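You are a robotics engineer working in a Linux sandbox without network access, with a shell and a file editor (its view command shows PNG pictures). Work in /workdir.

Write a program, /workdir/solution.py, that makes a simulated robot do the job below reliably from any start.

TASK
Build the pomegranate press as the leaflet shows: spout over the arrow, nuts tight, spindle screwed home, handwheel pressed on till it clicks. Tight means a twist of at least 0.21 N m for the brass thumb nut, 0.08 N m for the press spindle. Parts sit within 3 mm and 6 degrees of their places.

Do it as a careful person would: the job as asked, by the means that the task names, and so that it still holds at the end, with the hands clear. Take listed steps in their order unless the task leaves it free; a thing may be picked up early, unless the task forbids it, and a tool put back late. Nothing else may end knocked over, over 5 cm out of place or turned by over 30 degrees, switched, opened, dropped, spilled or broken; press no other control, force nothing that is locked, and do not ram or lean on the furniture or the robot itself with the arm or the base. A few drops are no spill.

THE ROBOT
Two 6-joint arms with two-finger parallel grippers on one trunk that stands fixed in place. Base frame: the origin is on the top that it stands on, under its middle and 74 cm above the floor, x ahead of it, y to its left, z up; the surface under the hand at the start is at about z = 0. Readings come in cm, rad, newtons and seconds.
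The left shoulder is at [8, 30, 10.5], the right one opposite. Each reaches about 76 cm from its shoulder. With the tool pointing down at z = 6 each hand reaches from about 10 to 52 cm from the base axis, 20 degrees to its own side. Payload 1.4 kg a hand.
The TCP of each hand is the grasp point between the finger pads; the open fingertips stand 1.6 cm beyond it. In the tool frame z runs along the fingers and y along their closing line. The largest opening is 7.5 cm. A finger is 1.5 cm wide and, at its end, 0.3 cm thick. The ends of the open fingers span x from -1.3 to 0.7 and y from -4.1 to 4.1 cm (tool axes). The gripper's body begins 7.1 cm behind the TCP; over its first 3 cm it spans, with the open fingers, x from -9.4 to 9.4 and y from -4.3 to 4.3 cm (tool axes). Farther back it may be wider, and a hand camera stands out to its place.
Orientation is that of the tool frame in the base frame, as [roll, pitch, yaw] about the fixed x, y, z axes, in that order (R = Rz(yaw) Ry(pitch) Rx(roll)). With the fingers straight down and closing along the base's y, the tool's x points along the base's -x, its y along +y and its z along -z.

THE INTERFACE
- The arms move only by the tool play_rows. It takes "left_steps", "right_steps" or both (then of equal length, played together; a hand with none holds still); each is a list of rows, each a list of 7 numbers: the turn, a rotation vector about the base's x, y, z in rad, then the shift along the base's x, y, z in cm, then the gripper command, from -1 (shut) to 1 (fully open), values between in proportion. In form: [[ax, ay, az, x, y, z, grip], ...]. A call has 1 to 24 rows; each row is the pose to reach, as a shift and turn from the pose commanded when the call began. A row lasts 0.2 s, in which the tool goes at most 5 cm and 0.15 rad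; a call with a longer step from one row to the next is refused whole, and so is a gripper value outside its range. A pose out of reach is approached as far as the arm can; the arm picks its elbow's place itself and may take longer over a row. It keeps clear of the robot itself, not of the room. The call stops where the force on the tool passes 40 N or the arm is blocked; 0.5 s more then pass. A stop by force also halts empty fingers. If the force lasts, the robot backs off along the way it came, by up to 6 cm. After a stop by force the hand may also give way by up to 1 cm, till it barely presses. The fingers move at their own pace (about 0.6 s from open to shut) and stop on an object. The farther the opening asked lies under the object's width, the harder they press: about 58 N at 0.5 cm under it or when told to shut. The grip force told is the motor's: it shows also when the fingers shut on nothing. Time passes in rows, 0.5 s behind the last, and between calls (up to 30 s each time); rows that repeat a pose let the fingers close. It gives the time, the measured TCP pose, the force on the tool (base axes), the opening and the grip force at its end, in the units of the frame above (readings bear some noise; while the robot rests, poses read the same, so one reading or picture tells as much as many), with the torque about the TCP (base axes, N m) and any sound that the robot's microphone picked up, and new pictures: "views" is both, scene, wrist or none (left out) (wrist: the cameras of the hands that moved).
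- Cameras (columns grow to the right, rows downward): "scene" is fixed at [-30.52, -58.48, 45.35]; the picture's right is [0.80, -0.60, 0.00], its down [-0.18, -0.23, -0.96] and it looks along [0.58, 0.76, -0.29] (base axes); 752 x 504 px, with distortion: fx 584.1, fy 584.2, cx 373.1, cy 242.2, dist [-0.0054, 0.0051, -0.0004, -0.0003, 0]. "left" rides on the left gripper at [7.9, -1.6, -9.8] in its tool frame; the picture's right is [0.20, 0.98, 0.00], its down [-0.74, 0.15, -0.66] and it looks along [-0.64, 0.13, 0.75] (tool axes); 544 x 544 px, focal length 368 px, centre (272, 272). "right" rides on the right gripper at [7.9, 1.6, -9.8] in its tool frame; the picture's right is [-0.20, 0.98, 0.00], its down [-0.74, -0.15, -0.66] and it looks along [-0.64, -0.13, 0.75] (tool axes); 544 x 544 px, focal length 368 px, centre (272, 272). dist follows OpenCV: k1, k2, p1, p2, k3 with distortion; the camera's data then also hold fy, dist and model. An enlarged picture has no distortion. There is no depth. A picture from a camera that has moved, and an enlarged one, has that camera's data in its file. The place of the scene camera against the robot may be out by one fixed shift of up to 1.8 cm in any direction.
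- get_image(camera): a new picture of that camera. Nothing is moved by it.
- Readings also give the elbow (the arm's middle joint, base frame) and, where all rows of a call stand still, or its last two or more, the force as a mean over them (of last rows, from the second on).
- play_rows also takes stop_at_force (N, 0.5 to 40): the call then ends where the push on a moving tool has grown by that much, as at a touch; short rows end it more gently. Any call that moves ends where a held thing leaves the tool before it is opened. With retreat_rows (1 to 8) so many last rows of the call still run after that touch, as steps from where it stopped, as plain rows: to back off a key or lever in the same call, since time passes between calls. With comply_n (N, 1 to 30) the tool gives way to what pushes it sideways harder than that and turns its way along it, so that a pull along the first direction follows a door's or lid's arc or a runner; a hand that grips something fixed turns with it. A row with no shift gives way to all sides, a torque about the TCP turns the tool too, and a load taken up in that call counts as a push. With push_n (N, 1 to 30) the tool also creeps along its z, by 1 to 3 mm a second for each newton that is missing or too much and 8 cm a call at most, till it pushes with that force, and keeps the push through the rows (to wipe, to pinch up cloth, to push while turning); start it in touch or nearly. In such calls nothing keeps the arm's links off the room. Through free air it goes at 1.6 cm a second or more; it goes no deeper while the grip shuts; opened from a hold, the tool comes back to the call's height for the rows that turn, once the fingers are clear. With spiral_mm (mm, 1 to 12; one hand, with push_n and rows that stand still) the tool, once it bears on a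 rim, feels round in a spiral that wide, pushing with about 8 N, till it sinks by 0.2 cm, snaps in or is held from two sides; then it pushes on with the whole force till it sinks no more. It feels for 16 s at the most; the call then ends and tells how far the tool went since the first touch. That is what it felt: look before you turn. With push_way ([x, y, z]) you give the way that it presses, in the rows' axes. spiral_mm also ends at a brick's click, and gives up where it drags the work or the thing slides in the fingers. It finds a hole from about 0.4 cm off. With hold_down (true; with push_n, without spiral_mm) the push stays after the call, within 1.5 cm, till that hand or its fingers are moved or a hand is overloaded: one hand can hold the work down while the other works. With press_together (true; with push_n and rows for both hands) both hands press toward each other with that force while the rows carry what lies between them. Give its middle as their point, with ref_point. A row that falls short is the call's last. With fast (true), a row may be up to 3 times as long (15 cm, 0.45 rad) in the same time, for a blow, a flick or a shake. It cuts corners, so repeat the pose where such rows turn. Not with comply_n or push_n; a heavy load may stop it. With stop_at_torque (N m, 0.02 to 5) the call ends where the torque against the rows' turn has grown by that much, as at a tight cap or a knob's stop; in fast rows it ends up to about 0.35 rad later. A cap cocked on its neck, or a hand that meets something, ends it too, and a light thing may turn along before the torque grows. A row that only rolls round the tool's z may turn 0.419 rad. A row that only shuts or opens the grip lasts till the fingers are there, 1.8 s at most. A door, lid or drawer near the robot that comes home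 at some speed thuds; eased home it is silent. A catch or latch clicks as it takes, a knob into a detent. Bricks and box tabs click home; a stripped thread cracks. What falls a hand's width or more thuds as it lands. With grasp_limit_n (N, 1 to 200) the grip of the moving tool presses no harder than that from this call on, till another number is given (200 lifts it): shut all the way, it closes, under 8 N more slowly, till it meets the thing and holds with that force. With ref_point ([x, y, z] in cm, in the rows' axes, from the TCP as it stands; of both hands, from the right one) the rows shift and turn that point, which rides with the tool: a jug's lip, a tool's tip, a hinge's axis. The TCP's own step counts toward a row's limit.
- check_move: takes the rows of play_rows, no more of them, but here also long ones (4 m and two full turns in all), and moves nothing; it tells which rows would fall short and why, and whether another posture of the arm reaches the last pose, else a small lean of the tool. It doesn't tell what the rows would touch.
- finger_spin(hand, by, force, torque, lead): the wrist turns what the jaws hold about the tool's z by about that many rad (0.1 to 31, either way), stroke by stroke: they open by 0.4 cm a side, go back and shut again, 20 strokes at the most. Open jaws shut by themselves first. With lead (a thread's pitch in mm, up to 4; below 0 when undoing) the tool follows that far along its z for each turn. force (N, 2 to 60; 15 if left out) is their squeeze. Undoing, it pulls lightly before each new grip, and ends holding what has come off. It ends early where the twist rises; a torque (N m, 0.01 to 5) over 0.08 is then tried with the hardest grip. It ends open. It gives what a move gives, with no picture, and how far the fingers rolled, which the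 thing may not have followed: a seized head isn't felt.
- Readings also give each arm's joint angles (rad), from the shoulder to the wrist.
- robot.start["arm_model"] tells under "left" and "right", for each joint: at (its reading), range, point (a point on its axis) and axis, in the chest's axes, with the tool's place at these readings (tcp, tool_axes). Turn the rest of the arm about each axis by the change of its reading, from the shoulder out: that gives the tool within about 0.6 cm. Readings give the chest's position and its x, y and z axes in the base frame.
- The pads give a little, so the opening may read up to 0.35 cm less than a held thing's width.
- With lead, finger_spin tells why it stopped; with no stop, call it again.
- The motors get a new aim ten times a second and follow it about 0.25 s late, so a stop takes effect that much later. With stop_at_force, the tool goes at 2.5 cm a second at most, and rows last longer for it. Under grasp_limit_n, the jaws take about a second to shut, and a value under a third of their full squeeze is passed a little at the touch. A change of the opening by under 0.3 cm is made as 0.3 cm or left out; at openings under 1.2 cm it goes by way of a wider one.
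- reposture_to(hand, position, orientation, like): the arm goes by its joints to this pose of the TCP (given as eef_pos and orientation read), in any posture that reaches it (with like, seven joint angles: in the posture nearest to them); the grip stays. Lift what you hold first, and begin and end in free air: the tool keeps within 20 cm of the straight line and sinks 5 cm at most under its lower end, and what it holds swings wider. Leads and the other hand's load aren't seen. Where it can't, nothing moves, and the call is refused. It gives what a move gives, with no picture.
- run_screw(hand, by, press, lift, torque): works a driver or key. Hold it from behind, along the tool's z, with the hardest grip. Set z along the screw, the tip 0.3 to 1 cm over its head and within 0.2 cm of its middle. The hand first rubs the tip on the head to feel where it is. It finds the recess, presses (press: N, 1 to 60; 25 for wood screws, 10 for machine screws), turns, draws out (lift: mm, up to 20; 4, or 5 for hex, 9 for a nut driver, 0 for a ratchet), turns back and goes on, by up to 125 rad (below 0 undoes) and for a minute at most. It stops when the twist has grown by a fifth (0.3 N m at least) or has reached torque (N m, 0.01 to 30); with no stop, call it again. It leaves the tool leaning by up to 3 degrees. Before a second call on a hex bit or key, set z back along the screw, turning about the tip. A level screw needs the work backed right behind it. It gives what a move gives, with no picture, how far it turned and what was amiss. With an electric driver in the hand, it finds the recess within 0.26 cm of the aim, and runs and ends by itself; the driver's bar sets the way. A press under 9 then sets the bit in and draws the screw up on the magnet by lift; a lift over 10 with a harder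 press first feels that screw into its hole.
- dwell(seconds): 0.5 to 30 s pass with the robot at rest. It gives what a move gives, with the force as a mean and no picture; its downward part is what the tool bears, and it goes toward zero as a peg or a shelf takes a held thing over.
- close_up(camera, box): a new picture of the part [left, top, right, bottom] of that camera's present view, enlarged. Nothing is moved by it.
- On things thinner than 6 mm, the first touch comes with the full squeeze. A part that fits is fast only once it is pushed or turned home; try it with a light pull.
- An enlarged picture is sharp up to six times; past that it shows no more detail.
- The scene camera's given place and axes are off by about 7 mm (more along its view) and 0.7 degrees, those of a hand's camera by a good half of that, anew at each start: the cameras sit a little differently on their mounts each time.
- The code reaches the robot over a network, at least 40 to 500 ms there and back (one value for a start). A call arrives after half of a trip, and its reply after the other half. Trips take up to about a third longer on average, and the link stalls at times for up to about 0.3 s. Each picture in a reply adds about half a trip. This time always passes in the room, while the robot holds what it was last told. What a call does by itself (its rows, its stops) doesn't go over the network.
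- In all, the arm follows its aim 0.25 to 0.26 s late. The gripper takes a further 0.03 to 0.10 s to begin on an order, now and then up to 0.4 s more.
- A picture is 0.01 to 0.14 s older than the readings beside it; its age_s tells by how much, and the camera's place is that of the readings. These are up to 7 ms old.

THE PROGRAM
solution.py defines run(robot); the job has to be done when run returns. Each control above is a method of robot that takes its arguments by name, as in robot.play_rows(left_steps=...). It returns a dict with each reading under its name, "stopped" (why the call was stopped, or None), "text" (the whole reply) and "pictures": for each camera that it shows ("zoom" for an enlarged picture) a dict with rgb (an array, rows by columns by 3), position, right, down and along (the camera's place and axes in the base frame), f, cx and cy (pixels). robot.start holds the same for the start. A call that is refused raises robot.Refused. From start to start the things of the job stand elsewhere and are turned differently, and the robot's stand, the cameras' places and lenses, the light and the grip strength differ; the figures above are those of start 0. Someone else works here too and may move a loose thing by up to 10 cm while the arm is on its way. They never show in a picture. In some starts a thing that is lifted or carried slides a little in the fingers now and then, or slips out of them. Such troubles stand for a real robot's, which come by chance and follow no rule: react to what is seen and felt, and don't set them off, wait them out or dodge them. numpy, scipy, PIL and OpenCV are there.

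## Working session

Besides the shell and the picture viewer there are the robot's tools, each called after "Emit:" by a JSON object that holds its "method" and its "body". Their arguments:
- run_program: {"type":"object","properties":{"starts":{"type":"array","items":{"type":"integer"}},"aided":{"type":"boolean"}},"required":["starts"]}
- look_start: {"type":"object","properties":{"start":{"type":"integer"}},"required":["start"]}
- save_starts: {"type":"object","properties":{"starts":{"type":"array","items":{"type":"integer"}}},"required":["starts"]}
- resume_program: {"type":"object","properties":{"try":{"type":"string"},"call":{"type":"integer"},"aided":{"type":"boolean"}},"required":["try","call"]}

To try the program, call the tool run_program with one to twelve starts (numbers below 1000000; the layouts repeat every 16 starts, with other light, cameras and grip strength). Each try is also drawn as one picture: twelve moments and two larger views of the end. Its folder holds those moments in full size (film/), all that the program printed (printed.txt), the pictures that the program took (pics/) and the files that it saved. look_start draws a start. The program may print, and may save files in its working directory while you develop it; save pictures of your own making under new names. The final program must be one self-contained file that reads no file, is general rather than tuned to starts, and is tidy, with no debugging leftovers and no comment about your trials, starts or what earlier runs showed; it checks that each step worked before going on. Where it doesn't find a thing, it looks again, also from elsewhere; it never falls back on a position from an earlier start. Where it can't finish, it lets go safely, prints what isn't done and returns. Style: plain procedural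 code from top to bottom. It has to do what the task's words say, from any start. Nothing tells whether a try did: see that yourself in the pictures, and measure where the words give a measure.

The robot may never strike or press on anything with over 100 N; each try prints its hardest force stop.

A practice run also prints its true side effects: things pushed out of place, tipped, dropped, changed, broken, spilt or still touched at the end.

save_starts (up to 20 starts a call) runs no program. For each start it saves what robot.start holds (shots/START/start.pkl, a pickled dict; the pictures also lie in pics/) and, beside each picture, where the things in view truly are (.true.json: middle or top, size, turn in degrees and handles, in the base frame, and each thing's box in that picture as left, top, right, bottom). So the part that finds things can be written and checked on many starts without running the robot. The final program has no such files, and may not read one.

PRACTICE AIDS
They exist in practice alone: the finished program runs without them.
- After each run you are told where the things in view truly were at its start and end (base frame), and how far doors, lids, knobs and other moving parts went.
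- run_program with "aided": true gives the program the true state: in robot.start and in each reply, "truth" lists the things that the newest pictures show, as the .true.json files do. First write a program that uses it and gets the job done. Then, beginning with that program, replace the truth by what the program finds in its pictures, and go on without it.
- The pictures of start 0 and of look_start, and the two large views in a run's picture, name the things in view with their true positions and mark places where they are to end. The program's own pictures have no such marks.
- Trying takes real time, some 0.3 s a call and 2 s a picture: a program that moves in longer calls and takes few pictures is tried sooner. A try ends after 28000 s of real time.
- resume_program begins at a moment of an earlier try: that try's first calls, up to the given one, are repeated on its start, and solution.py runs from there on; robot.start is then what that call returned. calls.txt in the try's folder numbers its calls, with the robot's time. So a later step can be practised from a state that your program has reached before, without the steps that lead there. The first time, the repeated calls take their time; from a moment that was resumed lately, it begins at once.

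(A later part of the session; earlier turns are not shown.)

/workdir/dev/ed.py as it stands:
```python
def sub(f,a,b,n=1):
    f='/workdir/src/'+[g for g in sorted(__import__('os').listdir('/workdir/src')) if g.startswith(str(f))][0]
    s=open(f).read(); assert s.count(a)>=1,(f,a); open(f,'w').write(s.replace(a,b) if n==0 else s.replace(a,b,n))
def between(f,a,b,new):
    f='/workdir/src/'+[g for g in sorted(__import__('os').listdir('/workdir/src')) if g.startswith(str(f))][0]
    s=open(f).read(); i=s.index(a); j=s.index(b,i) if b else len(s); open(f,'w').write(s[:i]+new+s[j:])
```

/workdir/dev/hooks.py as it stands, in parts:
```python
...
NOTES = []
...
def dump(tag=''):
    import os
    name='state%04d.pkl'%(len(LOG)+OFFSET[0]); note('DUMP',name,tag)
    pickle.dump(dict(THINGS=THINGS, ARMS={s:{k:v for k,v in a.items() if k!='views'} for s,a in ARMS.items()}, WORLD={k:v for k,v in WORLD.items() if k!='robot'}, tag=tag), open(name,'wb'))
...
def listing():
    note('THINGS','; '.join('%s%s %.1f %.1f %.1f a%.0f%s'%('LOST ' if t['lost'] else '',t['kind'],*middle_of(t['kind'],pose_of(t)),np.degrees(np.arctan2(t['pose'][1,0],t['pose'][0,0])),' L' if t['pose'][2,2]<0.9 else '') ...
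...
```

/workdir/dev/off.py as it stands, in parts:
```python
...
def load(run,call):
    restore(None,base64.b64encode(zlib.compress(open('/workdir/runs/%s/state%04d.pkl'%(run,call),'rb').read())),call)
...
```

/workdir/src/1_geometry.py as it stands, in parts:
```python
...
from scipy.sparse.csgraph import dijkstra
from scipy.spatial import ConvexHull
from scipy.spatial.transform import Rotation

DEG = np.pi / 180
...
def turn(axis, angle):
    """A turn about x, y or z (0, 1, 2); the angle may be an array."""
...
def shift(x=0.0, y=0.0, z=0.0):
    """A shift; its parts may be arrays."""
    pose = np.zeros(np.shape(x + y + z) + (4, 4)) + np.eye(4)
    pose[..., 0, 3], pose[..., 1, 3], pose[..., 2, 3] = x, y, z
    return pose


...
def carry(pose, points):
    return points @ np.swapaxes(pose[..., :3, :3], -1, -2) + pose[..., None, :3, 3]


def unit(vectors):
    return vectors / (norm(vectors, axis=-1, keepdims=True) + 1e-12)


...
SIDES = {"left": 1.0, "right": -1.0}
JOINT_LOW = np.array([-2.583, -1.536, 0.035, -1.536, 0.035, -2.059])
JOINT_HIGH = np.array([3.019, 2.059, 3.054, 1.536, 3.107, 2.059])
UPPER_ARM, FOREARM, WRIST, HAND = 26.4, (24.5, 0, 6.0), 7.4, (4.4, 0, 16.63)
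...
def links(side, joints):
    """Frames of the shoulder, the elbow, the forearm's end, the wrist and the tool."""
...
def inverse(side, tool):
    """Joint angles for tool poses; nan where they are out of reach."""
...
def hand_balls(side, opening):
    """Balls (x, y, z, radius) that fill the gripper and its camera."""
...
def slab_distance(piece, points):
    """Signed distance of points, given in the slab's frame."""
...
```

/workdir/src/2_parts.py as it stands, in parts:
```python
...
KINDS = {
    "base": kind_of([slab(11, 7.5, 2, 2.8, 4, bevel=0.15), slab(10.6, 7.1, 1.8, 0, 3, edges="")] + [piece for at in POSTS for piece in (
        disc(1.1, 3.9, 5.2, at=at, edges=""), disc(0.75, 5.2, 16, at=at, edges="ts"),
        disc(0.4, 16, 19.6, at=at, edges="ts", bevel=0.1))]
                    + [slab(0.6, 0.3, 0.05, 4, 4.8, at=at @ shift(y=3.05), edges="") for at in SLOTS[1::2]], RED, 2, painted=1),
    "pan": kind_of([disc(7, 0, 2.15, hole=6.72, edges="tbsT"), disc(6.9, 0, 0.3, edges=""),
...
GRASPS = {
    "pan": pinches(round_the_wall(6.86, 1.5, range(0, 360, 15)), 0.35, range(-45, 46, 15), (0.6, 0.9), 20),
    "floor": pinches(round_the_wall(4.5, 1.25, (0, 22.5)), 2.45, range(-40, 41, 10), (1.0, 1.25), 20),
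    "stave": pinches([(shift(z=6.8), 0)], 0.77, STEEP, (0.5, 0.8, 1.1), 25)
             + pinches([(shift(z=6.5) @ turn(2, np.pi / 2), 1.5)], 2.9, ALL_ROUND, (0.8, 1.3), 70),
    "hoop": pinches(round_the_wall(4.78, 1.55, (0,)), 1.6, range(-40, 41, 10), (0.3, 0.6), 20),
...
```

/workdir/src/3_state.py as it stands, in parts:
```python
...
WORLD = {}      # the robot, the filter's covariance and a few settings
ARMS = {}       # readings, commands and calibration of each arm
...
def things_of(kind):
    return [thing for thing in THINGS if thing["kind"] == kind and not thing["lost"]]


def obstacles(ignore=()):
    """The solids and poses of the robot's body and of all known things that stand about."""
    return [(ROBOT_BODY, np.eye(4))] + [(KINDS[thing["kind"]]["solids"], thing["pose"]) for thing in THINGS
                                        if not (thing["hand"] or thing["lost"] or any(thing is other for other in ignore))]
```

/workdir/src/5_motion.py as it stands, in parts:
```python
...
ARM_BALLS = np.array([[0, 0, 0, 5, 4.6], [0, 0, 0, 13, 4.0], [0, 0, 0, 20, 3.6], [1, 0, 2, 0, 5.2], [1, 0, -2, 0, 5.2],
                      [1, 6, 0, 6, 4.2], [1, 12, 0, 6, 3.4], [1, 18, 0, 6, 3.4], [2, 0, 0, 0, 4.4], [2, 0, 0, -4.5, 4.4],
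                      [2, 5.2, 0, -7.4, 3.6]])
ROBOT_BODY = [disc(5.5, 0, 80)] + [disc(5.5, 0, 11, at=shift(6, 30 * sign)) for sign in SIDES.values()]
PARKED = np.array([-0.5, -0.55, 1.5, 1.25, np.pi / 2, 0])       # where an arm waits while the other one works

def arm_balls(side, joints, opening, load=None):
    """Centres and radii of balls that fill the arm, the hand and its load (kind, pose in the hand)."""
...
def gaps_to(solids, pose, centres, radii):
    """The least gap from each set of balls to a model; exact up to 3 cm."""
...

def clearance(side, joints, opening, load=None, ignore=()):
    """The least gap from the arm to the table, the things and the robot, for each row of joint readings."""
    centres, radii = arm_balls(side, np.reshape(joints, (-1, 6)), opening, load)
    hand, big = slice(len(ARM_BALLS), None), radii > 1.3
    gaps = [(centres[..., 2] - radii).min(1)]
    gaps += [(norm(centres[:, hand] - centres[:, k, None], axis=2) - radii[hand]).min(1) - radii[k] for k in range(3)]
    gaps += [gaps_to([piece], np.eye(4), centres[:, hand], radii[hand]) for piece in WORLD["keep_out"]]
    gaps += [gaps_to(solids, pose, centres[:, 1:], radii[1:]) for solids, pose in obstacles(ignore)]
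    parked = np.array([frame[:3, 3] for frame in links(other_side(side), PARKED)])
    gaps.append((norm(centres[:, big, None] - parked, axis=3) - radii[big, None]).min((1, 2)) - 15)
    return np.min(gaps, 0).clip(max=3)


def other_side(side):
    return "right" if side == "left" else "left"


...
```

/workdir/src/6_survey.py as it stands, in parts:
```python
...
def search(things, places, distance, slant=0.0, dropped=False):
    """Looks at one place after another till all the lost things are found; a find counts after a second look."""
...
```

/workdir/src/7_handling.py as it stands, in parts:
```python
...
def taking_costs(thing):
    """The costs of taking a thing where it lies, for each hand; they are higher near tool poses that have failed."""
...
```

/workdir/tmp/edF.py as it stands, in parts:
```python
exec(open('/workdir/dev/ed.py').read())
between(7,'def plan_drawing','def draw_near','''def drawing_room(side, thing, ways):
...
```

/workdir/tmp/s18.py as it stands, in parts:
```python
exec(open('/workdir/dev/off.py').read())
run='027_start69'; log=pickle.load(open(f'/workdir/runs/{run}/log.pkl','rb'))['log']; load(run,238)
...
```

```bash
cd /workdir && cat > tmp/g1.py <<'EOF'
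exec(open('/workdir/dev/off.py').read())
import re,collections
D=pickle.load(open('runs/028_start0/guard.pkl','rb'))
print(collections.Counter(re.sub(r'[\d.]+','#',re.sub(r'row [\d, ]+\(','(',d['txt']))[:110] for d in D).most_common(6))
B=[]
for d in D:
    m=re.search(r'\(row (\d+): the arm would meet the robot.s body; short by ([\d.]+) cm',d['txt'])
    if m and int(m[1])>8:
        k=int(m[1])-8; s=float(m[2]); T=d['T'][k].copy(); T[:3,3]+=s*unit(d['T'][k-1][:3,3]-d['T'][k][:3,3]); B.append((T,d['op'],s,d['par']))
print(len(B), np.percentile([b[2] for b in B],[5,50,95]))
pickle.dump(B,open('tmp/guardB.pkl','wb'))
side='left'; ARMS[side]=dict(offsets=np.zeros(6),wobble=np.zeros(6))
rows=[]
for T,op,s,par in B:
    c,r=arm_balls(side,inverse(side,T)[None],op); c=c[0]; h=slice(len(ARM_BALLS),None)
    gs=[(norm(c[h]-c[k],axis=1)-r[h])-r[k] for k in range(3)]+[slab_distance(pc,carry(inv(pc['at']),c[h]))-r[h] for pc in ROBOT_BODY[:2]]
    i=np.argmin([g.min() for g in gs]); j=np.argmin(gs[i]); rows.append((i,j,gs[i][j],op,*hand_balls(side,op)[j]))
rows=np.array(rows)
for i in range(5):
    for j in np.unique(rows[rows[:,0]==i,1]):
        q=rows[(rows[:,0]==i)&(rows[:,1]==j)]
        if len(q)>5: print(i,int(j),q[0,4:],len(q),np.percentile(q[:,2],[2,25,50,75,98]))
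EOF
python tmp/g1.py
```

```text
[("left hand would fall short: (row #: the arm would meet the robot's body; short by # cm and # rad; no clear pos", 769), ('every row is in reach', 131)]
769 [0.4 0.8 1.2]
0 104 [-0.48  5.05 -6.1   1.3 ] 6 [0.33 0.82 1.08 2.17 3.3 ]
0 109 [-0.48 -5.05 -6.1   1.3 ] 9 [0.6  0.91 1.51 1.56 3.04]
0 119 [-0.8 -2.8 -8.3  1.8] 20 [2.83 3.24 3.67 3.9  4.05]
0 121 [-0.8  2.8 -8.3  1.8] 29 [2.27 3.38 3.64 4.23 5.73]
0 127 [  8.6   -1.72 -10.6    2.1 ] 170 [-1.39 -0.74 -0.27  0.8   4.44]
1 127 [  8.6   -1.72 -10.6    2.1 ] 44 [-0.71  0.15  1.35  2.57  4.85]
3 124 [ -4.4   0.  -16.6   3.7] 6 [0.55 1.12 1.46 2.02 3.63]
4 3 [0.44 1.89 1.42 0.14] 47 [-0.82  0.89  1.53  2.91  4.6 ]
4 40 [ 0.43  4.01 -0.3   0.26] 7 [-1.54  1.24  1.44  2.66  3.53]
4 51 [ 0.42  4.04 -0.85  0.29] 6 [0.44 1.03 1.34 1.54 2.63]
4 74 [ 0.22  2.3  -2.5   0.55] 6 [2.76 2.85 3.08 3.23 3.49]
4 84 [ 0.04  2.5  -3.5   0.75] 8 [0.65 0.72 1.07 1.63 3.08]
4 94 [-0.19  2.76 -4.6   1.01] 14 [1.07 1.7  2.42 3.19 4.37]
4 99 [-0.19 -4.76 -4.6   1.01] 13 [1.1  1.48 3.   3.38 3.57]
4 103 [-2.19  5.05 -6.1   1.3 ] 6 [1.21 1.9  2.62 3.07 6.08]
4 104 [-0.48  5.05 -6.1   1.3 ] 40 [0.36 1.49 1.79 3.31 5.63]
4 109 [-0.48 -3.05 -6.1   1.3 ] 28 [0.38 1.38 2.42 3.04 3.63]
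4 116 [-3.1 -2.8 -8.3  1.8] 6 [3.03 3.07 3.46 3.91 4.7 ]
4 119 [-0.8 -2.8 -8.3  1.8] 44 [1.42 2.68 3.35 3.71 4.94]
4 121 [-0.8  2.8 -8.3  1.8] 47 [0.35 2.12 2.89 3.43 5.19]
4 127 [  8.6   -1.72 -10.6    2.1 ] 135 [-1.19  0.34  0.91  1.24  4.94]
```

```bash
cd /workdir && cat > tmp/g2.py <<'EOF'
exec(open('/workdir/dev/off.py').read())
from scipy.optimize import least_squares
B=pickle.load(open('tmp/guardB.pkl','rb')); side='left'
T=np.array([b[0] for b in B]); op=np.array([b[1] for b in B]); F=links(side,inverse(side,T))
def seg(p,a,b):
    d=b-a; t=(((p-a)*d).sum(-1)/(d*d).sum(-1)).clip(0,1); return norm(p-a-t[...,None]*d,axis=-1)
def P(fr,p): return (fr[:,None,:3,:3]@np.asarray(p,float).reshape(1,-1,3,1))[...,0]+fr[:,None,:3,3]
def model(x,K,full=False):
    H=x[:4*K].reshape(K,4); b=x[4*K:]
    p=P(T,H[:,:3]); r=H[:,3]
    col=seg(p,np.array([b[0],30,-5.]),np.array([b[0],30,b[1]]))-5.5-r
    up=seg(p,P(F[0],[b[2],0,b[3]]),P(F[0],[b[4],0,26]))-b[5]-r
    tr=norm(p[...,:2],axis=-1)-b[6]-r
    g=np.stack([col,up,tr],-1).reshape(len(T),-1)
    return g if full else g.min(1)
rng=np.random.default_rng(0)
for K in (4,6,8):
  best=None
  for it in range(14):
    H=np.array([[8.6,-1.7,-10.6,2],[0,0,0,3],[0,0,-7,6],[-4.4,0,-14,4],[0,3,-4,3],[0,-3,-4,3],[0,3,0,2],[0,-3,0,2]])[:K]+rng.normal(0,1.2,(K,4))
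    x0=np.r_[H.ravel(),6,10,0,0,0,4.5,5.5]
    s=least_squares(lambda x: np.r_[model(x,K),0.02*(x-x0)],x0,loss='soft_l1',f_scale=0.2,max_nfev=60)
    if best is None or s.cost<best.cost: best=s
  g=model(best.x,K); print(K,best.cost,np.percentile(g,[1,5,25,50,75,95,99])); print(best.x[:4*K].reshape(K,4),best.x[4*K:]); print(np.bincount(model(best.x,K,True).argmin(1),minlength=3*K).reshape(K,3).T)
  print([np.mean(g[op==o]).round(2) for o in (1,3.5,7.5)])
EOF
python tmp/g2.py
```

```text
4 9.3752146797387 [-0.4  -0.22 -0.07 -0.01  0.07  0.37  0.86]
[[ -3.03  -0.3  -23.88  10.31]
 [-15.15  -2.77  -3.21   2.49]
 [ -2.58  -0.71 -14.65   4.45]
 [ -4.43  -0.01 -23.32  11.61]] [ 0.64  6.95 -2.58 24.94 -1.75 14.96 -6.77]
[[  0   0   0   3]
 [252   0   0 511]
 [  0   0   0   3]]
[np.float64(0.01), np.float64(0.02), np.float64(0.03)]
6 9.233689031496832 [-0.46 -0.22 -0.07 -0.01  0.07  0.36  0.87]
[[ -4.52  -0.01 -23.43   8.34]
 [ -0.36  -0.41  -3.01   1.97]
 [ 21.19 -12.16 -24.42 -16.6 ]
 [ -4.87  -0.3  -18.68   4.56]
 [  0.66   5.12  -4.58   3.11]
 [ -3.82  -0.07 -23.61   7.83]] [-2.23 13.28 -2.6  24.83 -1.65 18.16 -4.64]
[[  1   0   0   0   0   2]
 [319   0   5   0   0 441]
 [  1   0   0   0   0   0]]
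[np.float64(0.0), np.float64(0.01), np.float64(0.04)]
8 13.517581638975877 [-0.66 -0.4  -0.12  0.    0.12  0.36  0.59]
[[ -2.86  -0.53 -18.03   6.06]
 [  0.25  -0.52  -2.3    1.54]
 [ -5.76   0.12 -17.1    6.28]
 [ -4.43   0.01 -15.38   3.78]
 [ -1.24   1.89  -4.2    1.34]
 [  0.8   -0.02  -3.45   1.75]
 [ -4.81   2.59 -15.15   7.12]
 [ -4.15  -0.45 -16.94   5.77]] [ 5.22  8.52 13.14 -1.62 28.1  -5.28  2.38]
[[  5   1   0   0   0   0  17   0]
 [169   0 177   0   0   0  91 308]
 [  0   0   1   0   0   0   0   0]]
[np.float64(-0.01), np.float64(-0.02), np.float64(0.0)]
```

```bash
cd /workdir && cat > tmp/g3.py <<'EOF'
exec(open('/workdir/dev/off.py').read())
B=pickle.load(open('tmp/guardB.pkl','rb')); side='left'
T=np.array([b[0] for b in B]); J=inverse(side,T); F=links(side,J)
print(JOINT_LOW,JOINT_HIGH,UPPER_ARM,FOREARM,WRIST,HAND)
print(np.percentile(J,[1,10,25,50,75,90,99],axis=0))
im=np.full((900,1350,3),255,np.uint8); k=0
for a,b in ((1,2),(2,3),(1,3),(2,4),(3,4),(0,2)):
    x=(J[:,a]-J[:,a].min())/np.ptp(J[:,a])*430+10+450*(k%3); y=440-(J[:,b]-J[:,b].min())/np.ptp(J[:,b])*430+450*(k//3)
    for u,v in zip(x,y): cv2.circle(im,(int(u),int(v)),2,(0,0,200),-1)
    cv2.putText(im,'x=q%d[%.2f,%.2f] y=q%d[%.2f,%.2f]'%(a,J[:,a].min(),J[:,a].max(),b,J[:,b].min(),J[:,b].max()),(450*(k%3)+10,450*(k//3)+20),0,0.55,(0,0,0)); k+=1
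cv2.imwrite('tmp/g3.png',im)
EOF
python tmp/g3.py
```

```text
[-2.58 -1.54  0.04 -1.54  0.04 -2.06] [3.02 2.06 3.05 1.54 3.11 2.06] 26.4 (24.5, 0, 6.0) 7.4 (4.4, 0, 16.63)
[[-1.7  -1.07  2.2   0.38  0.7  -1.85]
 [-1.18 -0.81  2.29  0.73  1.1  -1.34]
 [-0.77 -0.63  2.35  1.03  1.32 -0.66]
 [-0.1  -0.45  2.43  1.18  1.55 -0.02]
 [ 0.6  -0.12  2.55  1.34  1.77  0.53]
 [ 1.01  0.19  2.66  1.42  2.    1.1 ]
 [ 1.45  0.55  2.88  1.49  2.35  1.87]]
```

View /workdir/tmp/g3.png

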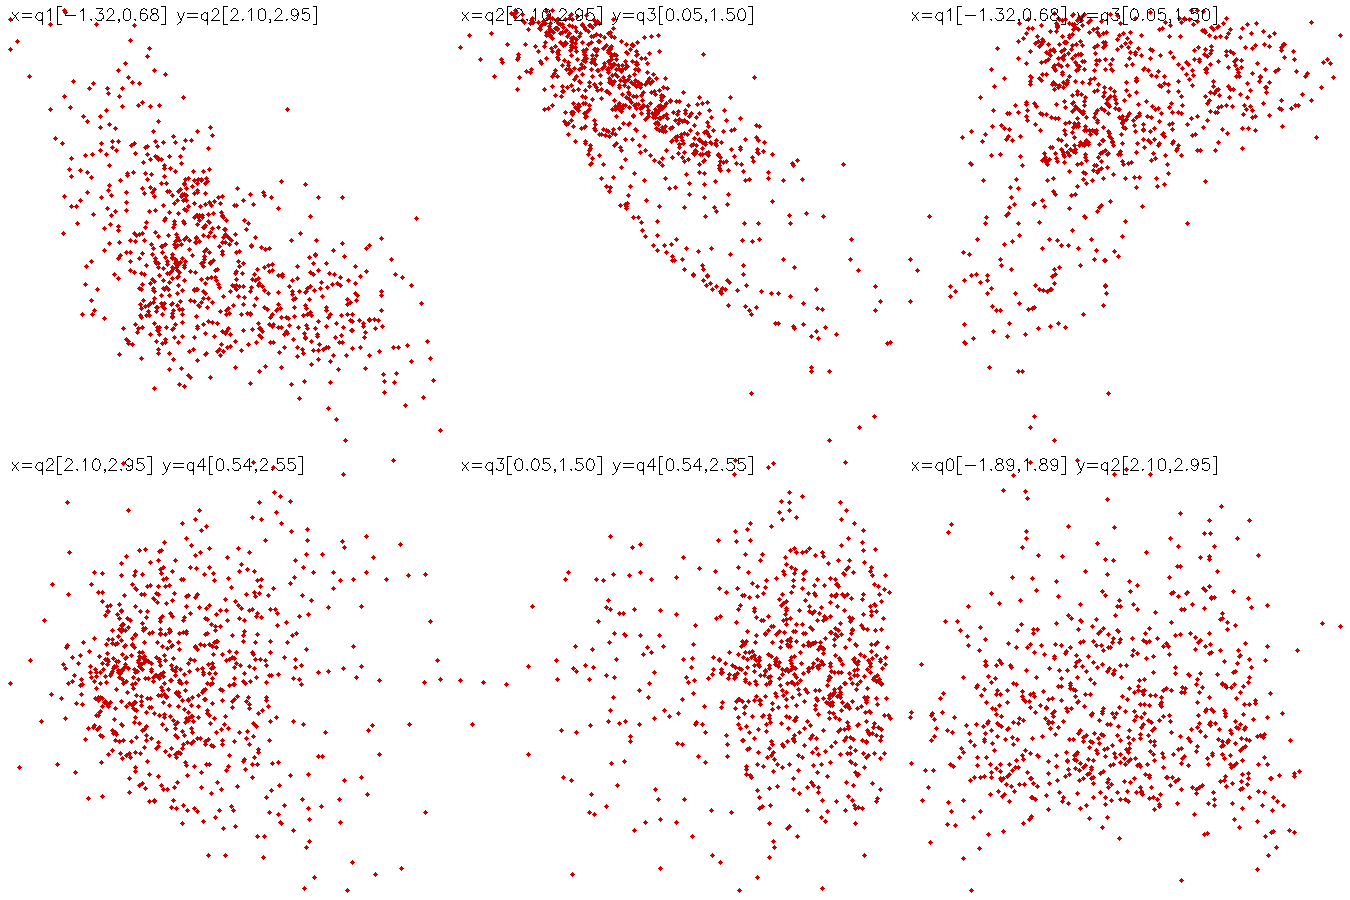

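```bash
cd /workdir && cat > tmp/g2.py <<'EOF'
exec(open('/workdir/dev/off.py').read())
from scipy.optimize import least_squares
B=pickle.load(open('tmp/guardB.pkl','rb')); side='left'
T0=np.array([b[0] for b in B]); op=np.array([b[1] for b in B]); be=np.array([b[3][0] for b in B]); n=len(B)
T=np.concatenate([T0,shift(1.0*np.cos(be),1.0*np.sin(be))@T0]); F=links(side,inverse(side,T))
def seg(p,a,b):
    d=b-a; t=(((p-a)*d).sum(-1)/(d*d).sum(-1)).clip(0,1); return norm(p-a-t[...,None]*d,axis=-1)
def P(fr,p): return np.einsum('nij,kj->nki',fr[:,:3,:3],np.reshape(p,(-1,3)))+fr[:,None,:3,3]
def model(x,K,M,full=False):
    H=x[:4*K].reshape(K,4); b=x[4*K:4*K+4*M].reshape(M,4); e=x[4*K+4*M:]
    p=P(T,H[:,:3]); r=H[:,3]
    col=seg(p,np.array([e[0],30,-5.]),np.array([e[0],30,e[1]]))-e[2]-r
    q=P(F[0],b[:,:3])
    g=np.concatenate([col[...,None],norm(p[:,:,None]-q[:,None],axis=-1)-r[:,None]-b[:,3],(norm(p[...,:2],axis=-1)-e[3]-r)[...,None]],-1).reshape(len(T),-1)
    return g if full else g.min(1)
def res(x,K,M,x0):
    g=model(x,K,M); d=(g[n:]-g[:n]).clip(0.15); return np.r_[g[:n]/d,0.03*(x-x0)]
rng=np.random.default_rng(0)
for K,M in ((3,2),(5,3),(7,3)):
  best=None
  for it in range(8):
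    H=np.array([[8.6,-1.7,-10.6,2],[0,0,0,3],[0,0,-7,5],[-4.4,0,-14,4],[0,3,-4,3],[0,-3,-4,3],[4,0,-10,2],[0,-3,0,2]])[:K]+rng.normal(0,1.2,(K,4))
    x0=np.r_[H.ravel(),(np.array([[0,0,0,5.5],[0,0,7,4.5],[0,0,14,4]])[:M]+rng.normal(0,.7,(M,4))).ravel(),6,8,5,5.5]
    s=least_squares(res,x0,args=(K,M,x0),loss='soft_l1',f_scale=0.3,max_nfev=50)
    if best is None or s.cost<best.cost: best=s
  x=best.x; g=model(x,K,M)[:n]; print(K,best.cost,np.percentile(g,[1,5,25,50,75,95,99])); print(x[:4*K].reshape(K,4),x[4*K:-4].reshape(M,4),x[-4:]); print(np.bincount(model(x,K,M,True)[:n].argmin(1),minlength=(M+2)*K).reshape(K,-1).T)
  print([np.mean(g[op==o]).round(2) for o in (1,3.5,7.5)])
EOF
time python tmp/g2.py
```

```text
3 115.65847087905298 [-2.64 -1.7  -0.4   0.03  0.32  1.3   2.03]
[[  8.22  -1.75 -11.39   2.3 ]
 [ -3.46   0.01  -1.73   6.58]
 [ -3.09  -0.09  -5.96   7.34]] [[-0.46 -0.16  0.33  4.73]
 [-0.79  0.39  4.79  4.92]] [-2.3  -3.31 14.59  5.5 ]
[[ 34 150   7]
 [ 97  97 299]
 [ 85   0   0]
 [  0   0   0]]
[np.float64(-0.11), np.float64(-0.04), np.float64(-0.01)]
5 108.03500639448703 [-2.91 -1.85 -0.41  0.01  0.3   0.98  1.75]
[[ 10.35  -2.02 -10.99   2.12]
 [  0.27  -3.    -0.37   3.8 ]
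 [ -2.73  -0.13  -3.83   8.46]
 [ -8.09   4.38 -15.94   4.24]
 [  0.43   5.84  -4.85   2.69]] [[-2.87 -0.27 -0.21  5.1 ]
 [-4.43  0.67  4.08  6.8 ]
 [-1.41 -0.25  9.82  2.79]] [-0.58  0.04 11.35  5.23]
[[ 49  37 155   0   9]
 [ 74  25 240   0  74]
 [ 79   0   5   1   4]
 [ 13   0   0   0   0]
 [  0   0   0   4   0]]
[np.float64(-0.16), np.float64(-0.11), np.float64(-0.08)]
7 98.44270009129022 [-2.8  -1.34 -0.26  0.01  0.25  1.32  1.98]
[[  7.04  -1.25 -12.2    0.5 ]
 [ -1.63   3.24  -1.26   4.34]
 [ -1.56  -2.99  -5.25   5.49]
 [ -2.84   0.18 -11.93   2.06]
 [ -0.19   5.48  -6.11   2.88]
 [ -0.2   -3.02   0.22   3.22]
 [  8.29  -1.82 -11.26   3.3 ]] [[-0.78 -0.22 -0.01  3.75]
 [-0.61  0.31  4.19  3.71]
 [-0.61 -0.25 10.74  2.78]] [-0.6  -0.44 11.66  4.27]
[[  0 105  24   0   2  39  49]
 [  0  83 154   0  93  21  82]
 [  0   0   4   0   3   0  88]
 [  0   0   0   0   0   0  22]
 [  0   0   0   0   0   0   0]]
[np.float64(-0.05), np.float64(0.03), np.float64(0.03)]
real	2m8.182s
user	3m13.233s
sys	0m11.915s
```

```bash
cd /workdir && cat > tmp/g3.py <<'EOF'
exec(open('/workdir/dev/off.py').read())
B=pickle.load(open('tmp/guardB.pkl','rb')); side='left'
T=np.array([b[0] for b in B]); J=inverse(side,T); F=links(side,J)
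p=(inv(T)@F[0])[:,:3,3]
im=np.full((640,1500,3),255,np.uint8); k=0; hb=hand_balls(side,7.5)
for a,b,c in ((0,2,1),(0,1,2),(1,2,0)):
    f=lambda q:(int(220+500*k+q[a]*11),int(380+q[b]*11))
    for q in hb: cv2.circle(im,f(q),int(q[3]*11),(180,180,180),1)
    for q in p:
        t=(q[c]-p[:,c].min())/np.ptp(p[:,c]); cv2.circle(im,f(q),3,tuple(int(v) for v in cv2.applyColorMap(np.uint8([[t*255]]),cv2.COLORMAP_JET)[0,0]),-1)
    cv2.putText(im,'right=%s down=%s colour=%s[%.0f,%.0f]'%('xyz'[a],'xyz'[b],'xyz'[c],p[:,c].min(),p[:,c].max()),(500*k+10,20),0,0.55,(0,0,0)); k+=1
cv2.imwrite('tmp/g3.png',im)
EOF
python tmp/g3.py
```

```text
(no output)
```

View /workdir/tmp/g3.png

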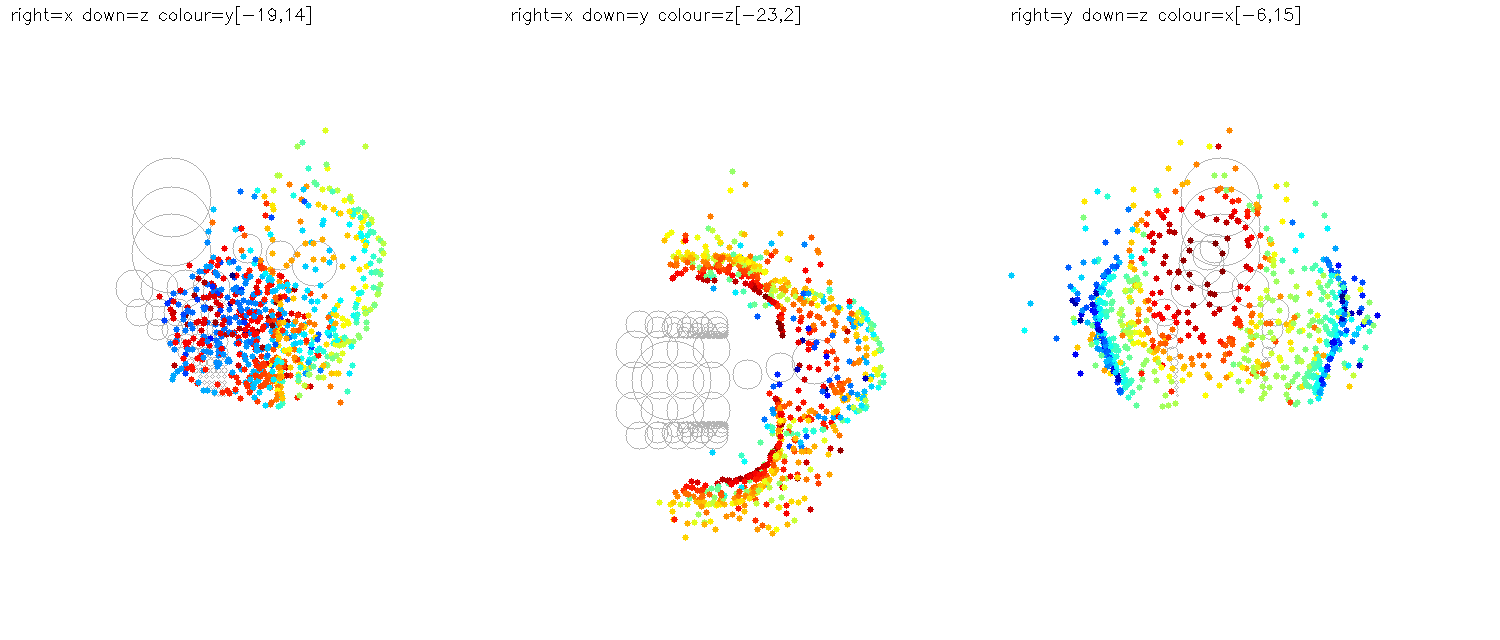

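```bash
cd /workdir && cat > tmp/g2.py <<'EOF'
exec(open('/workdir/dev/off.py').read())
from scipy.optimize import least_squares
B=pickle.load(open('tmp/guardB.pkl','rb')); side='left'
T0=np.array([b[0] for b in B]); op=np.array([b[1] for b in B]); be=np.array([b[3][0] for b in B]); n=len(B)
T=np.concatenate([T0,shift(1.0*np.cos(be),1.0*np.sin(be))@T0]); F=links(side,inverse(side,T))
def P(fr,p): return np.einsum('nij,kj->nki',fr[:,:3,:3],np.reshape(p,(-1,3)))+fr[:,None,:3,3]
def box(p,c,h):
    d=np.abs(p-c)-np.abs(h); return norm(d.clip(0),axis=-1)+d.max(-1).clip(max=0)
Ti=inv(T); S=Ti@F[0]; Q=Ti@shift(6,30,0)@turn(2,-inverse(side,T)[:,0]); W=Ti@shift(6,30,0)
def model(x,full=False):
    hb=x[:18].reshape(3,6); b=x[18:30].reshape(3,4); c=x[30:38].reshape(2,4); e=x[38:].reshape(1,4)
    q=np.concatenate([P(S,b[:,:3]),P(Q,c[:,:3]),P(W,e[:,:3])],1); r=np.r_[b[:,3],c[:,3],e[:,3]]
    g=np.stack([box(q,h[:3],h[3:])-r for h in hb],-1).reshape(len(T),-1)
    return g if full else g.min(1)
def res(x,x0):
    g=model(x); d=(g[n:]-g[:n]).clip(0.15); return np.r_[g[:n]/d,0.05*(x-x0)]
rng=np.random.default_rng(0); best=None
for it in range(10):
    x0=np.r_[-4,0,-2.5,4.5,4.5,4, -4.4,0,-9,4.5,5,3, 8,-1.7,-11,2,2,2, 0,0,0,5.5, 0,0,6,4.5, 0,0,12,4, 0,0,8,5, 0,0,3,5.5, 0,0,1,6]+rng.normal(0,.7,42)
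    s=least_squares(res,x0,args=(x0,),loss='soft_l1',f_scale=0.3,max_nfev=40)
    if best is None or s.cost<best.cost: best=s
x=best.x; g=model(x)[:n]; print(best.cost,np.percentile(g,[1,5,25,50,75,95,99])); print(x[:18].reshape(3,6)); print(x[18:].reshape(-1,4)); print(np.bincount(model(x,True)[:n].argmin(1),minlength=18).reshape(6,3))
print([np.mean(g[op==o]).round(2) for o in (1,3.5,7.5)])
EOF
time OMP_NUM_THREADS=1 python tmp/g2.py
```

```text
77.64077060008209 [-1.33 -0.55 -0.16  0.    0.15  1.74  4.05]
[[ -0.71  -0.09  -3.88   1.27   4.44   4.32]
 [ -2.21  -0.    -4.8    2.83   6.18   0.41]
 [  7.77  -1.81 -10.06   2.48   0.19   0.81]]
[[-2.21 -0.18 -0.74  6.61]
 [-3.59  1.07  3.19  7.54]
 [-1.62 -0.37  8.73  4.51]
 [-2.05 -0.9   3.59  4.98]
 [-0.64  1.27  5.92  6.2 ]
 [-1.78  5.51  3.53  6.44]]
[[135 225 119]
 [  0  21  79]
 [  0   0  21]
 [  0   0   0]
 [ 33   9   1]
 [ 62  47  17]]
[np.float64(0.08), np.float64(0.16), np.float64(0.18)]
real	0m49.203s
user	0m47.812s
sys	0m1.240s
```

```bash
cd /workdir && cat > tmp/g4.py <<'EOF'
exec(open('/workdir/dev/off.py').read())
from scipy.optimize import least_squares
B=pickle.load(open('tmp/guardB.pkl','rb')); side='left'
T0=np.array([b[0] for b in B]); op=np.array([b[1] for b in B]); be=np.array([b[3][0] for b in B]); n=len(B); par=np.array([b[3] for b in B])
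T=np.concatenate([T0,shift(1.0*np.cos(be),1.0*np.sin(be))@T0]); J=inverse(side,T); F=links(side,J)
def P(fr,p): return np.einsum('nij,kj->nki',fr[:,:3,:3],np.reshape(p,(-1,3)))+fr[:,None,:3,3]
Ti=inv(T); S=Ti@F[0]
for K in (4,6):
  def model(x,full=False):
    H=x[:4*K].reshape(K,4); b=x[4*K:].reshape(-1,3); q=P(S,np.c_[b[:,0],0*b[:,0],b[:,1]])
    g=(norm(q[:,:,None]-H[:,:3],axis=-1)-H[:,3]-b[:,2:]); return g if full else g.min((1,2))
  def res(x,x0):
    g=model(x); d=(g[n:]-g[:n]).clip(0.15); r=g[:n]/d; return np.r_[r*np.where(r>0,1,0.6),0.08*(x-x0)]
  rng=np.random.default_rng(0); best=None
  for it in range(10):
    x0=np.r_[np.array([[8.6,-1.7,-10.6,2],[-1.5,3,-4.5,3.5],[-1.5,-3,-4.5,3.5],[-4.4,0,-14,4],[-1,3,-1,2.5],[-1,-3,-1,2.5]])[:K].ravel(), -2,-1,6.6,-2,-7,6,0,5,4.6,0,11,4]; x0=x0+rng.normal(0,.4,len(x0))
    s=least_squares(res,x0,args=(x0,),loss='soft_l1',f_scale=0.4,max_nfev=40)
    if best is None or s.cost<best.cost: best=s
  x=best.x; g=model(x)[:n]; print(best.cost,np.percentile(g,[1,5,25,50,75,90,95,99])); print(x[:4*K].reshape(K,4)); print(x[4*K:].reshape(-1,3)); print(np.bincount(model(x,True)[:n].reshape(n,-1).argmin(1),minlength=4*K).reshape(-1,K))
o=np.argsort(-g)[:14]; print(np.c_[g[o],T0[o,:3,3],J[o]])
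EOF
time OMP_NUM_THREADS=1 python tmp/g4.py
```

```text
154.88634375882276 [-2.27 -1.47 -0.56 -0.19  0.16  1.57  2.25  3.88]
[[  8.1   -1.73 -11.72   0.87]
 [ -0.58   3.17  -5.54   2.86]
 [ -1.65  -1.23  -5.94   4.69]
 [ -3.36  -1.1  -14.06   5.06]]
[[-0.45 -0.18  6.01]
 [-0.77 -5.56  2.7 ]
 [-1.35  3.59  7.37]
 [-0.34  8.42  5.89]]
[[ 72 190 164  26]
 [ 14   2   1   0]
 [ 92  86  51   4]
 [ 67   0   0   0]]
150.75706426580618 [-2.33 -1.47 -0.52 -0.17  0.14  1.52  2.29  3.94]
[[  8.11  -1.63 -11.43   1.47]
 [ -0.69   2.93  -6.46   3.61]
 [ -1.75  -2.67  -7.     4.  ]
 [ -2.74  -0.01 -15.31   3.66]
 [ -0.38   3.2   -0.85   1.33]
 [ -0.15  -2.85  -2.04   1.81]]
[[-0.73  0.83  6.12]
 [-0.24 -9.34  2.17]
 [-2.21  4.78  7.38]
 [-0.87  8.16  5.53]]
[[ 97 233 176   4  46  39]
 [ 20   4   5   0   0   2]
 [ 94   4   1   0   0   0]
 [ 44   0   0   0   0   0]]
[[ 7.18 22.49 15.29  5.61  1.49  0.41  2.32  1.11  2.53 -0.75]
 [ 5.89 20.3  16.89  6.41  1.49  0.47  2.21  1.34  2.35 -0.53]
 [ 5.31 11.5  42.77  5.65 -1.35  0.24  2.1   1.37  1.5   0.32]
 [ 5.28 19.97 16.69  5.55  1.53  0.27  2.33  1.16  2.31 -0.75]
 [ 4.88 11.97 17.34  3.32  0.5   0.68  2.12  1.42  1.11  0.24]
 [ 4.69 13.74 51.02  3.18 -1.58 -0.42  2.63  0.51  0.89 -0.81]
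 [ 4.4  16.71  6.97  1.73  1.09 -0.4   2.68  0.21  1.5   0.01]
 [ 4.01 12.76 41.34  6.94 -1.28  0.03  2.18  1.34  1.45  0.27]
 [ 3.91 17.96 46.65  3.94 -1.38 -0.53  2.66  0.64  0.82 -1.05]
 [ 3.7  11.83 45.33  2.62 -1.7  -0.12  2.44  0.95  1.26  0.69]
 [ 3.68 12.86 42.32  5.35 -1.71  0.42  2.19  1.39  1.13  0.36]
 [ 3.42 10.65 43.73  2.55 -0.43  0.41  2.36  1.17  2.13 -0.5 ]
 [ 3.37 13.97 43.18  3.58 -1.76  0.26  2.33  1.18  1.06  0.59]
 [ 3.33 10.08 17.55  3.83  0.79  0.18  2.27  1.23  1.31  0.37]]
real	0m51.249s
user	0m44.298s
sys	0m6.908s
```

```bash
cd /workdir && grep -E "DUMP|TROUBLE" runs/027_start72/notes.txt | cut -c1-120 | tail -12; grep -E "DUMP|TROUBLE" runs/027_start67/notes.txt | cut -c1-120 | tail -8
python - <<'EOF'
exec(open('/workdir/dev/ed.py').read())
sub(5,'''PARKED = np.array(''','''# The robot keeps these balls of its hand (tool frame of the left one) out of these round its shoulder.
GUARDED_HAND = np.array([[8.1, -1.7, -11.6, 1.2], [-0.7, 3, -6, 3.2], [-0.7, -3, -6, 3.2], [-0.3, 3, -1.3, 1.6],
                         [-0.3, -3, -1.3, 1.6], [-3, 0, -14.5, 4.3]])
GUARDED_SHOULDER = np.array([[-0.6, 0, 0.3, 6.1], [-1.6, 0, 4.2, 7.0], [-0.6, 0, 8.3, 5.6]])
PARKED = np.array(''')
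between(5,'def clearance(','def other_side','''def gaps_between(centres, radii, others):
    """The least gap from each set of balls to other balls (x, y, z, radius)."""
    distances = cdist(centres.reshape(-1, 3), others[:, :3]) - others[:, 3]
    return (distances.min(1).reshape(len(centres), -1) - radii).min(1)


def clearance(side, joints, opening, load=None, ignore=()):
    """The least gap from the arm to the table, the things and the robot, for each row of joint readings."""
    joints = np.reshape(joints, (-1, 6))
    centres, radii = arm_balls(side, joints, opening, load)
    hand, big = slice(len(ARM_BALLS), None), radii > 1.3
    gaps = [(centres[..., 2] - radii).min(1)]
    gaps += [(norm(centres[:, hand] - centres[:, k, None], axis=2) - radii[hand]).min(1) - radii[k] for k in range(3)]
    gaps += [gaps_to([piece], np.eye(4), centres[:, hand], radii[hand]) for piece in WORLD["keep_out"]]
    gaps += [gaps_to(solids, pose, centres[:, 1:], radii[1:]) for solids, pose in obstacles(ignore)]
    frames, parked = links(side, joints), np.c_[arm_balls(other_side(side), PARKED, 7.5)]
    guarded = carry(inv(frames[0]) @ frames[-1], GUARDED_HAND[:, :3] * [1, SIDES[side], 1])
    gaps.append(gaps_between(guarded, GUARDED_HAND[:, 3], GUARDED_SHOULDER) + 0.3)
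    gaps.append(gaps_between(centres[:, big], radii[big], parked[parked[:, 3] > 2]) - 4)
    return np.min(gaps, 0).clip(max=3)


''')
sub(1,'from scipy.spatial import ConvexHull\n','from scipy.spatial import ConvexHull\nfrom scipy.spatial.distance import cdist\n')
EOF
head -24 src/1_geometry.py; grep -n "def carry" -A4 src/1_geometry.py; grep -n "def inv\b" -A6 src/1_geometry.py
```

```text
617: DUMP state0617.pkl trouble
644: TROUBLE the arm was stopped on its way T[14.7, 30.3, 4.3] y-83.0 t0 
644: DUMP state0644.pkl trouble
644: TROUBLE it found no way there; nothing moved T[14.7, 30.3, 4.3] y-83.0 t0           ~~~~~~~~~~~~~~~~~~~~~~~~~~~^
644: DUMP state0644.pkl trouble
644: TROUBLE it found no way there; nothing moved T[14.7, 30.3, 4.3] y-83.0 t0           ~~~~~~~~~~~~~~~~~~~~~~~~~~~^
644: DUMP state0644.pkl trouble
644: TROUBLE it found no way there; nothing moved T[14.7, 30.3, 4.3] y-83.0 t0           ~~~~~~~~~~~~~~~~~~~~~~~~~~~^
644: DUMP state0644.pkl trouble
644: TROUBLE it found no way there; nothing moved T[14.7, 30.3, 4.3] y-83.0 t0           ~~~~~~~~~~~~~~~~~~~~~~~~~~~^
644: DUMP state0644.pkl trouble
644: DUMP state0644.pkl end
217: DUMP state0217.pkl trouble
285: TROUBLE the pan is not to be found T[35.0, 47.4, 2.1] y-104.0 t10 
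285: DUMP state0285.pkl trouble
354: TROUBLE the pan is not to be found T[35.0, 47.4, 2.1] y-104.0 t10 
354: DUMP state0354.pkl trouble
423: TROUBLE the pan is not to be found T[35.0, 47.4, 2.1] y-104.0 t10 
423: DUMP state0423.pkl trouble
424: DUMP state0424.pkl end
"""Builds the pomegranate press, step by step as its leaflet shows.

Every part is a small solid model whose edges are fitted to the pictures of the
hand cameras.  One Kalman filter holds the poses of the parts together with the
errors of the arms and of the camera mounts, so that each picture also corrects
the hand.  Lengths are in cm, angles in rad; poses are 4 x 4 matrices.
"""
import functools

import cv2
import numpy as np
from numpy.linalg import inv, norm
from scipy.sparse.csgraph import dijkstra
from scipy.spatial import ConvexHull
from scipy.spatial.distance import cdist
from scipy.spatial.transform import Rotation

DEG = np.pi / 180


# ---------------------------------------------------------------- poses

def turn(axis, angle):
    """A turn about x, y or z (0, 1, 2); the angle may be an array."""
56:def carry(pose, points):
57-    return points @ np.swapaxes(pose[..., :3, :3], -1, -2) + pose[..., None, :3, 3]
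58-
59-
60-def unit(vectors):
```

```bash
cd /workdir && cat > tmp/g5.py <<'EOF'
exec(open('/workdir/dev/off.py').read())
B=pickle.load(open('tmp/guardB.pkl','rb')); T0=np.array([b[0] for b in B]); F=links('left',inverse('left',T0))
g=gaps_between(carry(inv(F[0])@F[-1],GUARDED_HAND[:,:3]),GUARDED_HAND[:,3],GUARDED_SHOULDER); print(np.percentile(g,[1,5,25,50,75,90,95]))
load('027_start72',617); listing(); print(NOTES[-1])
st=[t for t in things_of('stave') if not t['placed']]; print([t['pose'][:3,3] for t in st], things_of('rack')[0]['pose'][:3,3])
for a in ARMS.values(): a['shunned']=[]
t=st[0]; c=taking_costs(t); G=GRASPS['stave']
for s in (0,1):
    o=np.argsort(c[s].ravel())[:8]
    for i in o:
        gi,al=np.unravel_index(i,c[s].shape)
        if np.isfinite(c[s,gi,al]): print(s,c[s,gi,al].round(2),al,G[gi][1],(t['pose']@KINDS['stave']['alike'][al]@G[gi][0])[:3,2])
    print(np.isfinite(c[s]).sum())
EOF
python tmp/g5.py
```

```text
[-2.2  -1.3  -0.54 -0.26  0.16  1.69  2.49]
617: THINGS base 27.6 52.6 10.0 a-91; leaflet 60.3 53.6 13.9 a-89; housing 39.0 0.9 4.7 a-91; rack 19.9 23.7 0.9 a95; bar 42.6 53.2 0.8 a93; pan 26.5 52.6 5.0 a-92; floor 27.5 52.5 5.2 a-91; hoop 35.7 33.7 1.1 a0; block 37.4 19.2 1.3 a-1; plunger 45.1 28.1 4.1 a0; wheel 30.5 78.4 1.1 a45; nut 38.9 54.0 0.8 a0; nut 38.1 53.8 2.2 a-0; spindle 54.3 18.1 1.1 a42 L pics 0
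[array([16.8 , 30.17,  0.64])] [19.85 23.72 -0.04]
0 11.82 0 2.9 [-0.18 -0.01 -0.98]
1
1 3.17 1 0.77 [-0.08  0.87 -0.49]
1 3.28 1 0.77 [-0.08  0.87 -0.49]
2
```

```bash
cd /workdir && N(){ grep -vE "DUMP|SAYS stop|SAYS every" runs/$1/notes.txt | awk -F: -v a=$2 -v b=$3 '$1>=a && $1<=b' | cut -c1-190; }; grep TROUBLE runs/027_start73/notes.txt | cut -c1-120; c=$(grep "not got the wheel" runs/027_start73/notes.txt | head -1 | cut -d: -f1); N 027_start73 $((c-16)) $c
```

```text
550: TROUBLE the hoop does not go into its place T[30.1, 7.6, 12.6] y-127.0 t3 
1292: TROUBLE the fingers have not got the wheel  
1322: TROUBLE the fingers have not got the wheel  
1278: fits wheel:1.00/90/2.4
1278:   settle [ 0.4  -0.22  1.49] 0.82 [-0.    0.3  -0.01  0.38  0.    0.18] [0.33 0.63 0.59 0.33 0.63 0.21]
1279:   settle [-0.21 -0.01 -0.3 ] 0.79 [ 0.04  0.22 -0.11  0.16 -0.08  0.16] [0.33 0.62 0.55 0.34 0.59 0.22]
1280:   settle [-0.1  -0.02 -0.15] 0.37 [ 0.05  0.17 -0.13  0.07 -0.11  0.17] [0.33 0.65 0.56 0.35 0.59 0.22]
1281: fits wheel:0.98/121/1.8
1281:   settle [-0.07  0.    0.07] 0.41 [ 0.05  0.17 -0.13  0.07 -0.11  0.17] [0.33 0.65 0.56 0.35 0.59 0.22]
1281:   settle [-0.07  0.    1.77] 0.41 [ 0.05  0.17 -0.13  0.07 -0.11  0.17] [0.33 0.65 0.56 0.35 0.59 0.22]
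1282:   settle [ 0.04 -0.13  1.29] 0.41 [ 0.    0.62  0.29 -0.45  0.02  0.19] [0.31 0.77 0.69 0.37 0.64 0.22]
1283:   settle [-0.01  0.13  1.27] 0.68 [ 0.1   1.05  0.46 -0.92  0.16  0.14] [0.3  0.85 0.72 0.4  0.66 0.21]
1284:   settle [ 0.07 -0.13  1.25] 0.61 [ 0.05  1.46  0.6  -1.36  0.25  0.08] [0.27 0.9  0.74 0.42 0.68 0.23]
1286: fits !wheel:1.00/120/6.4
1286:   settle [ 0.1  -0.02  1.16] 0.84 [ 0.08  1.88  0.6  -1.58  0.32 -0.05] [0.27 0.93 0.74 0.43 0.68 0.26]
1287:   settle [0.05 0.02 1.21] 0.83 [ 0.1   2.28  0.61 -1.79  0.43 -0.14] [0.26 0.96 0.74 0.45 0.69 0.27]
1288:   settle [ 0.03 -0.1   1.16] 0.61 [ 0.07  2.68  0.68 -2.14  0.52 -0.18] [0.26 0.99 0.74 0.46 0.7  0.28]
1289:   settle [-0.    0.08  1.13] 0.62 [ 0.13  3.    0.85 -2.55  0.66 -0.16] [0.24 1.   0.75 0.49 0.71 0.28]
1290: before grip [-0.01 -0.01 -0.01 -0.82  0.01  0.78]
1292: TROUBLE the fingers have not got the wheel  
```

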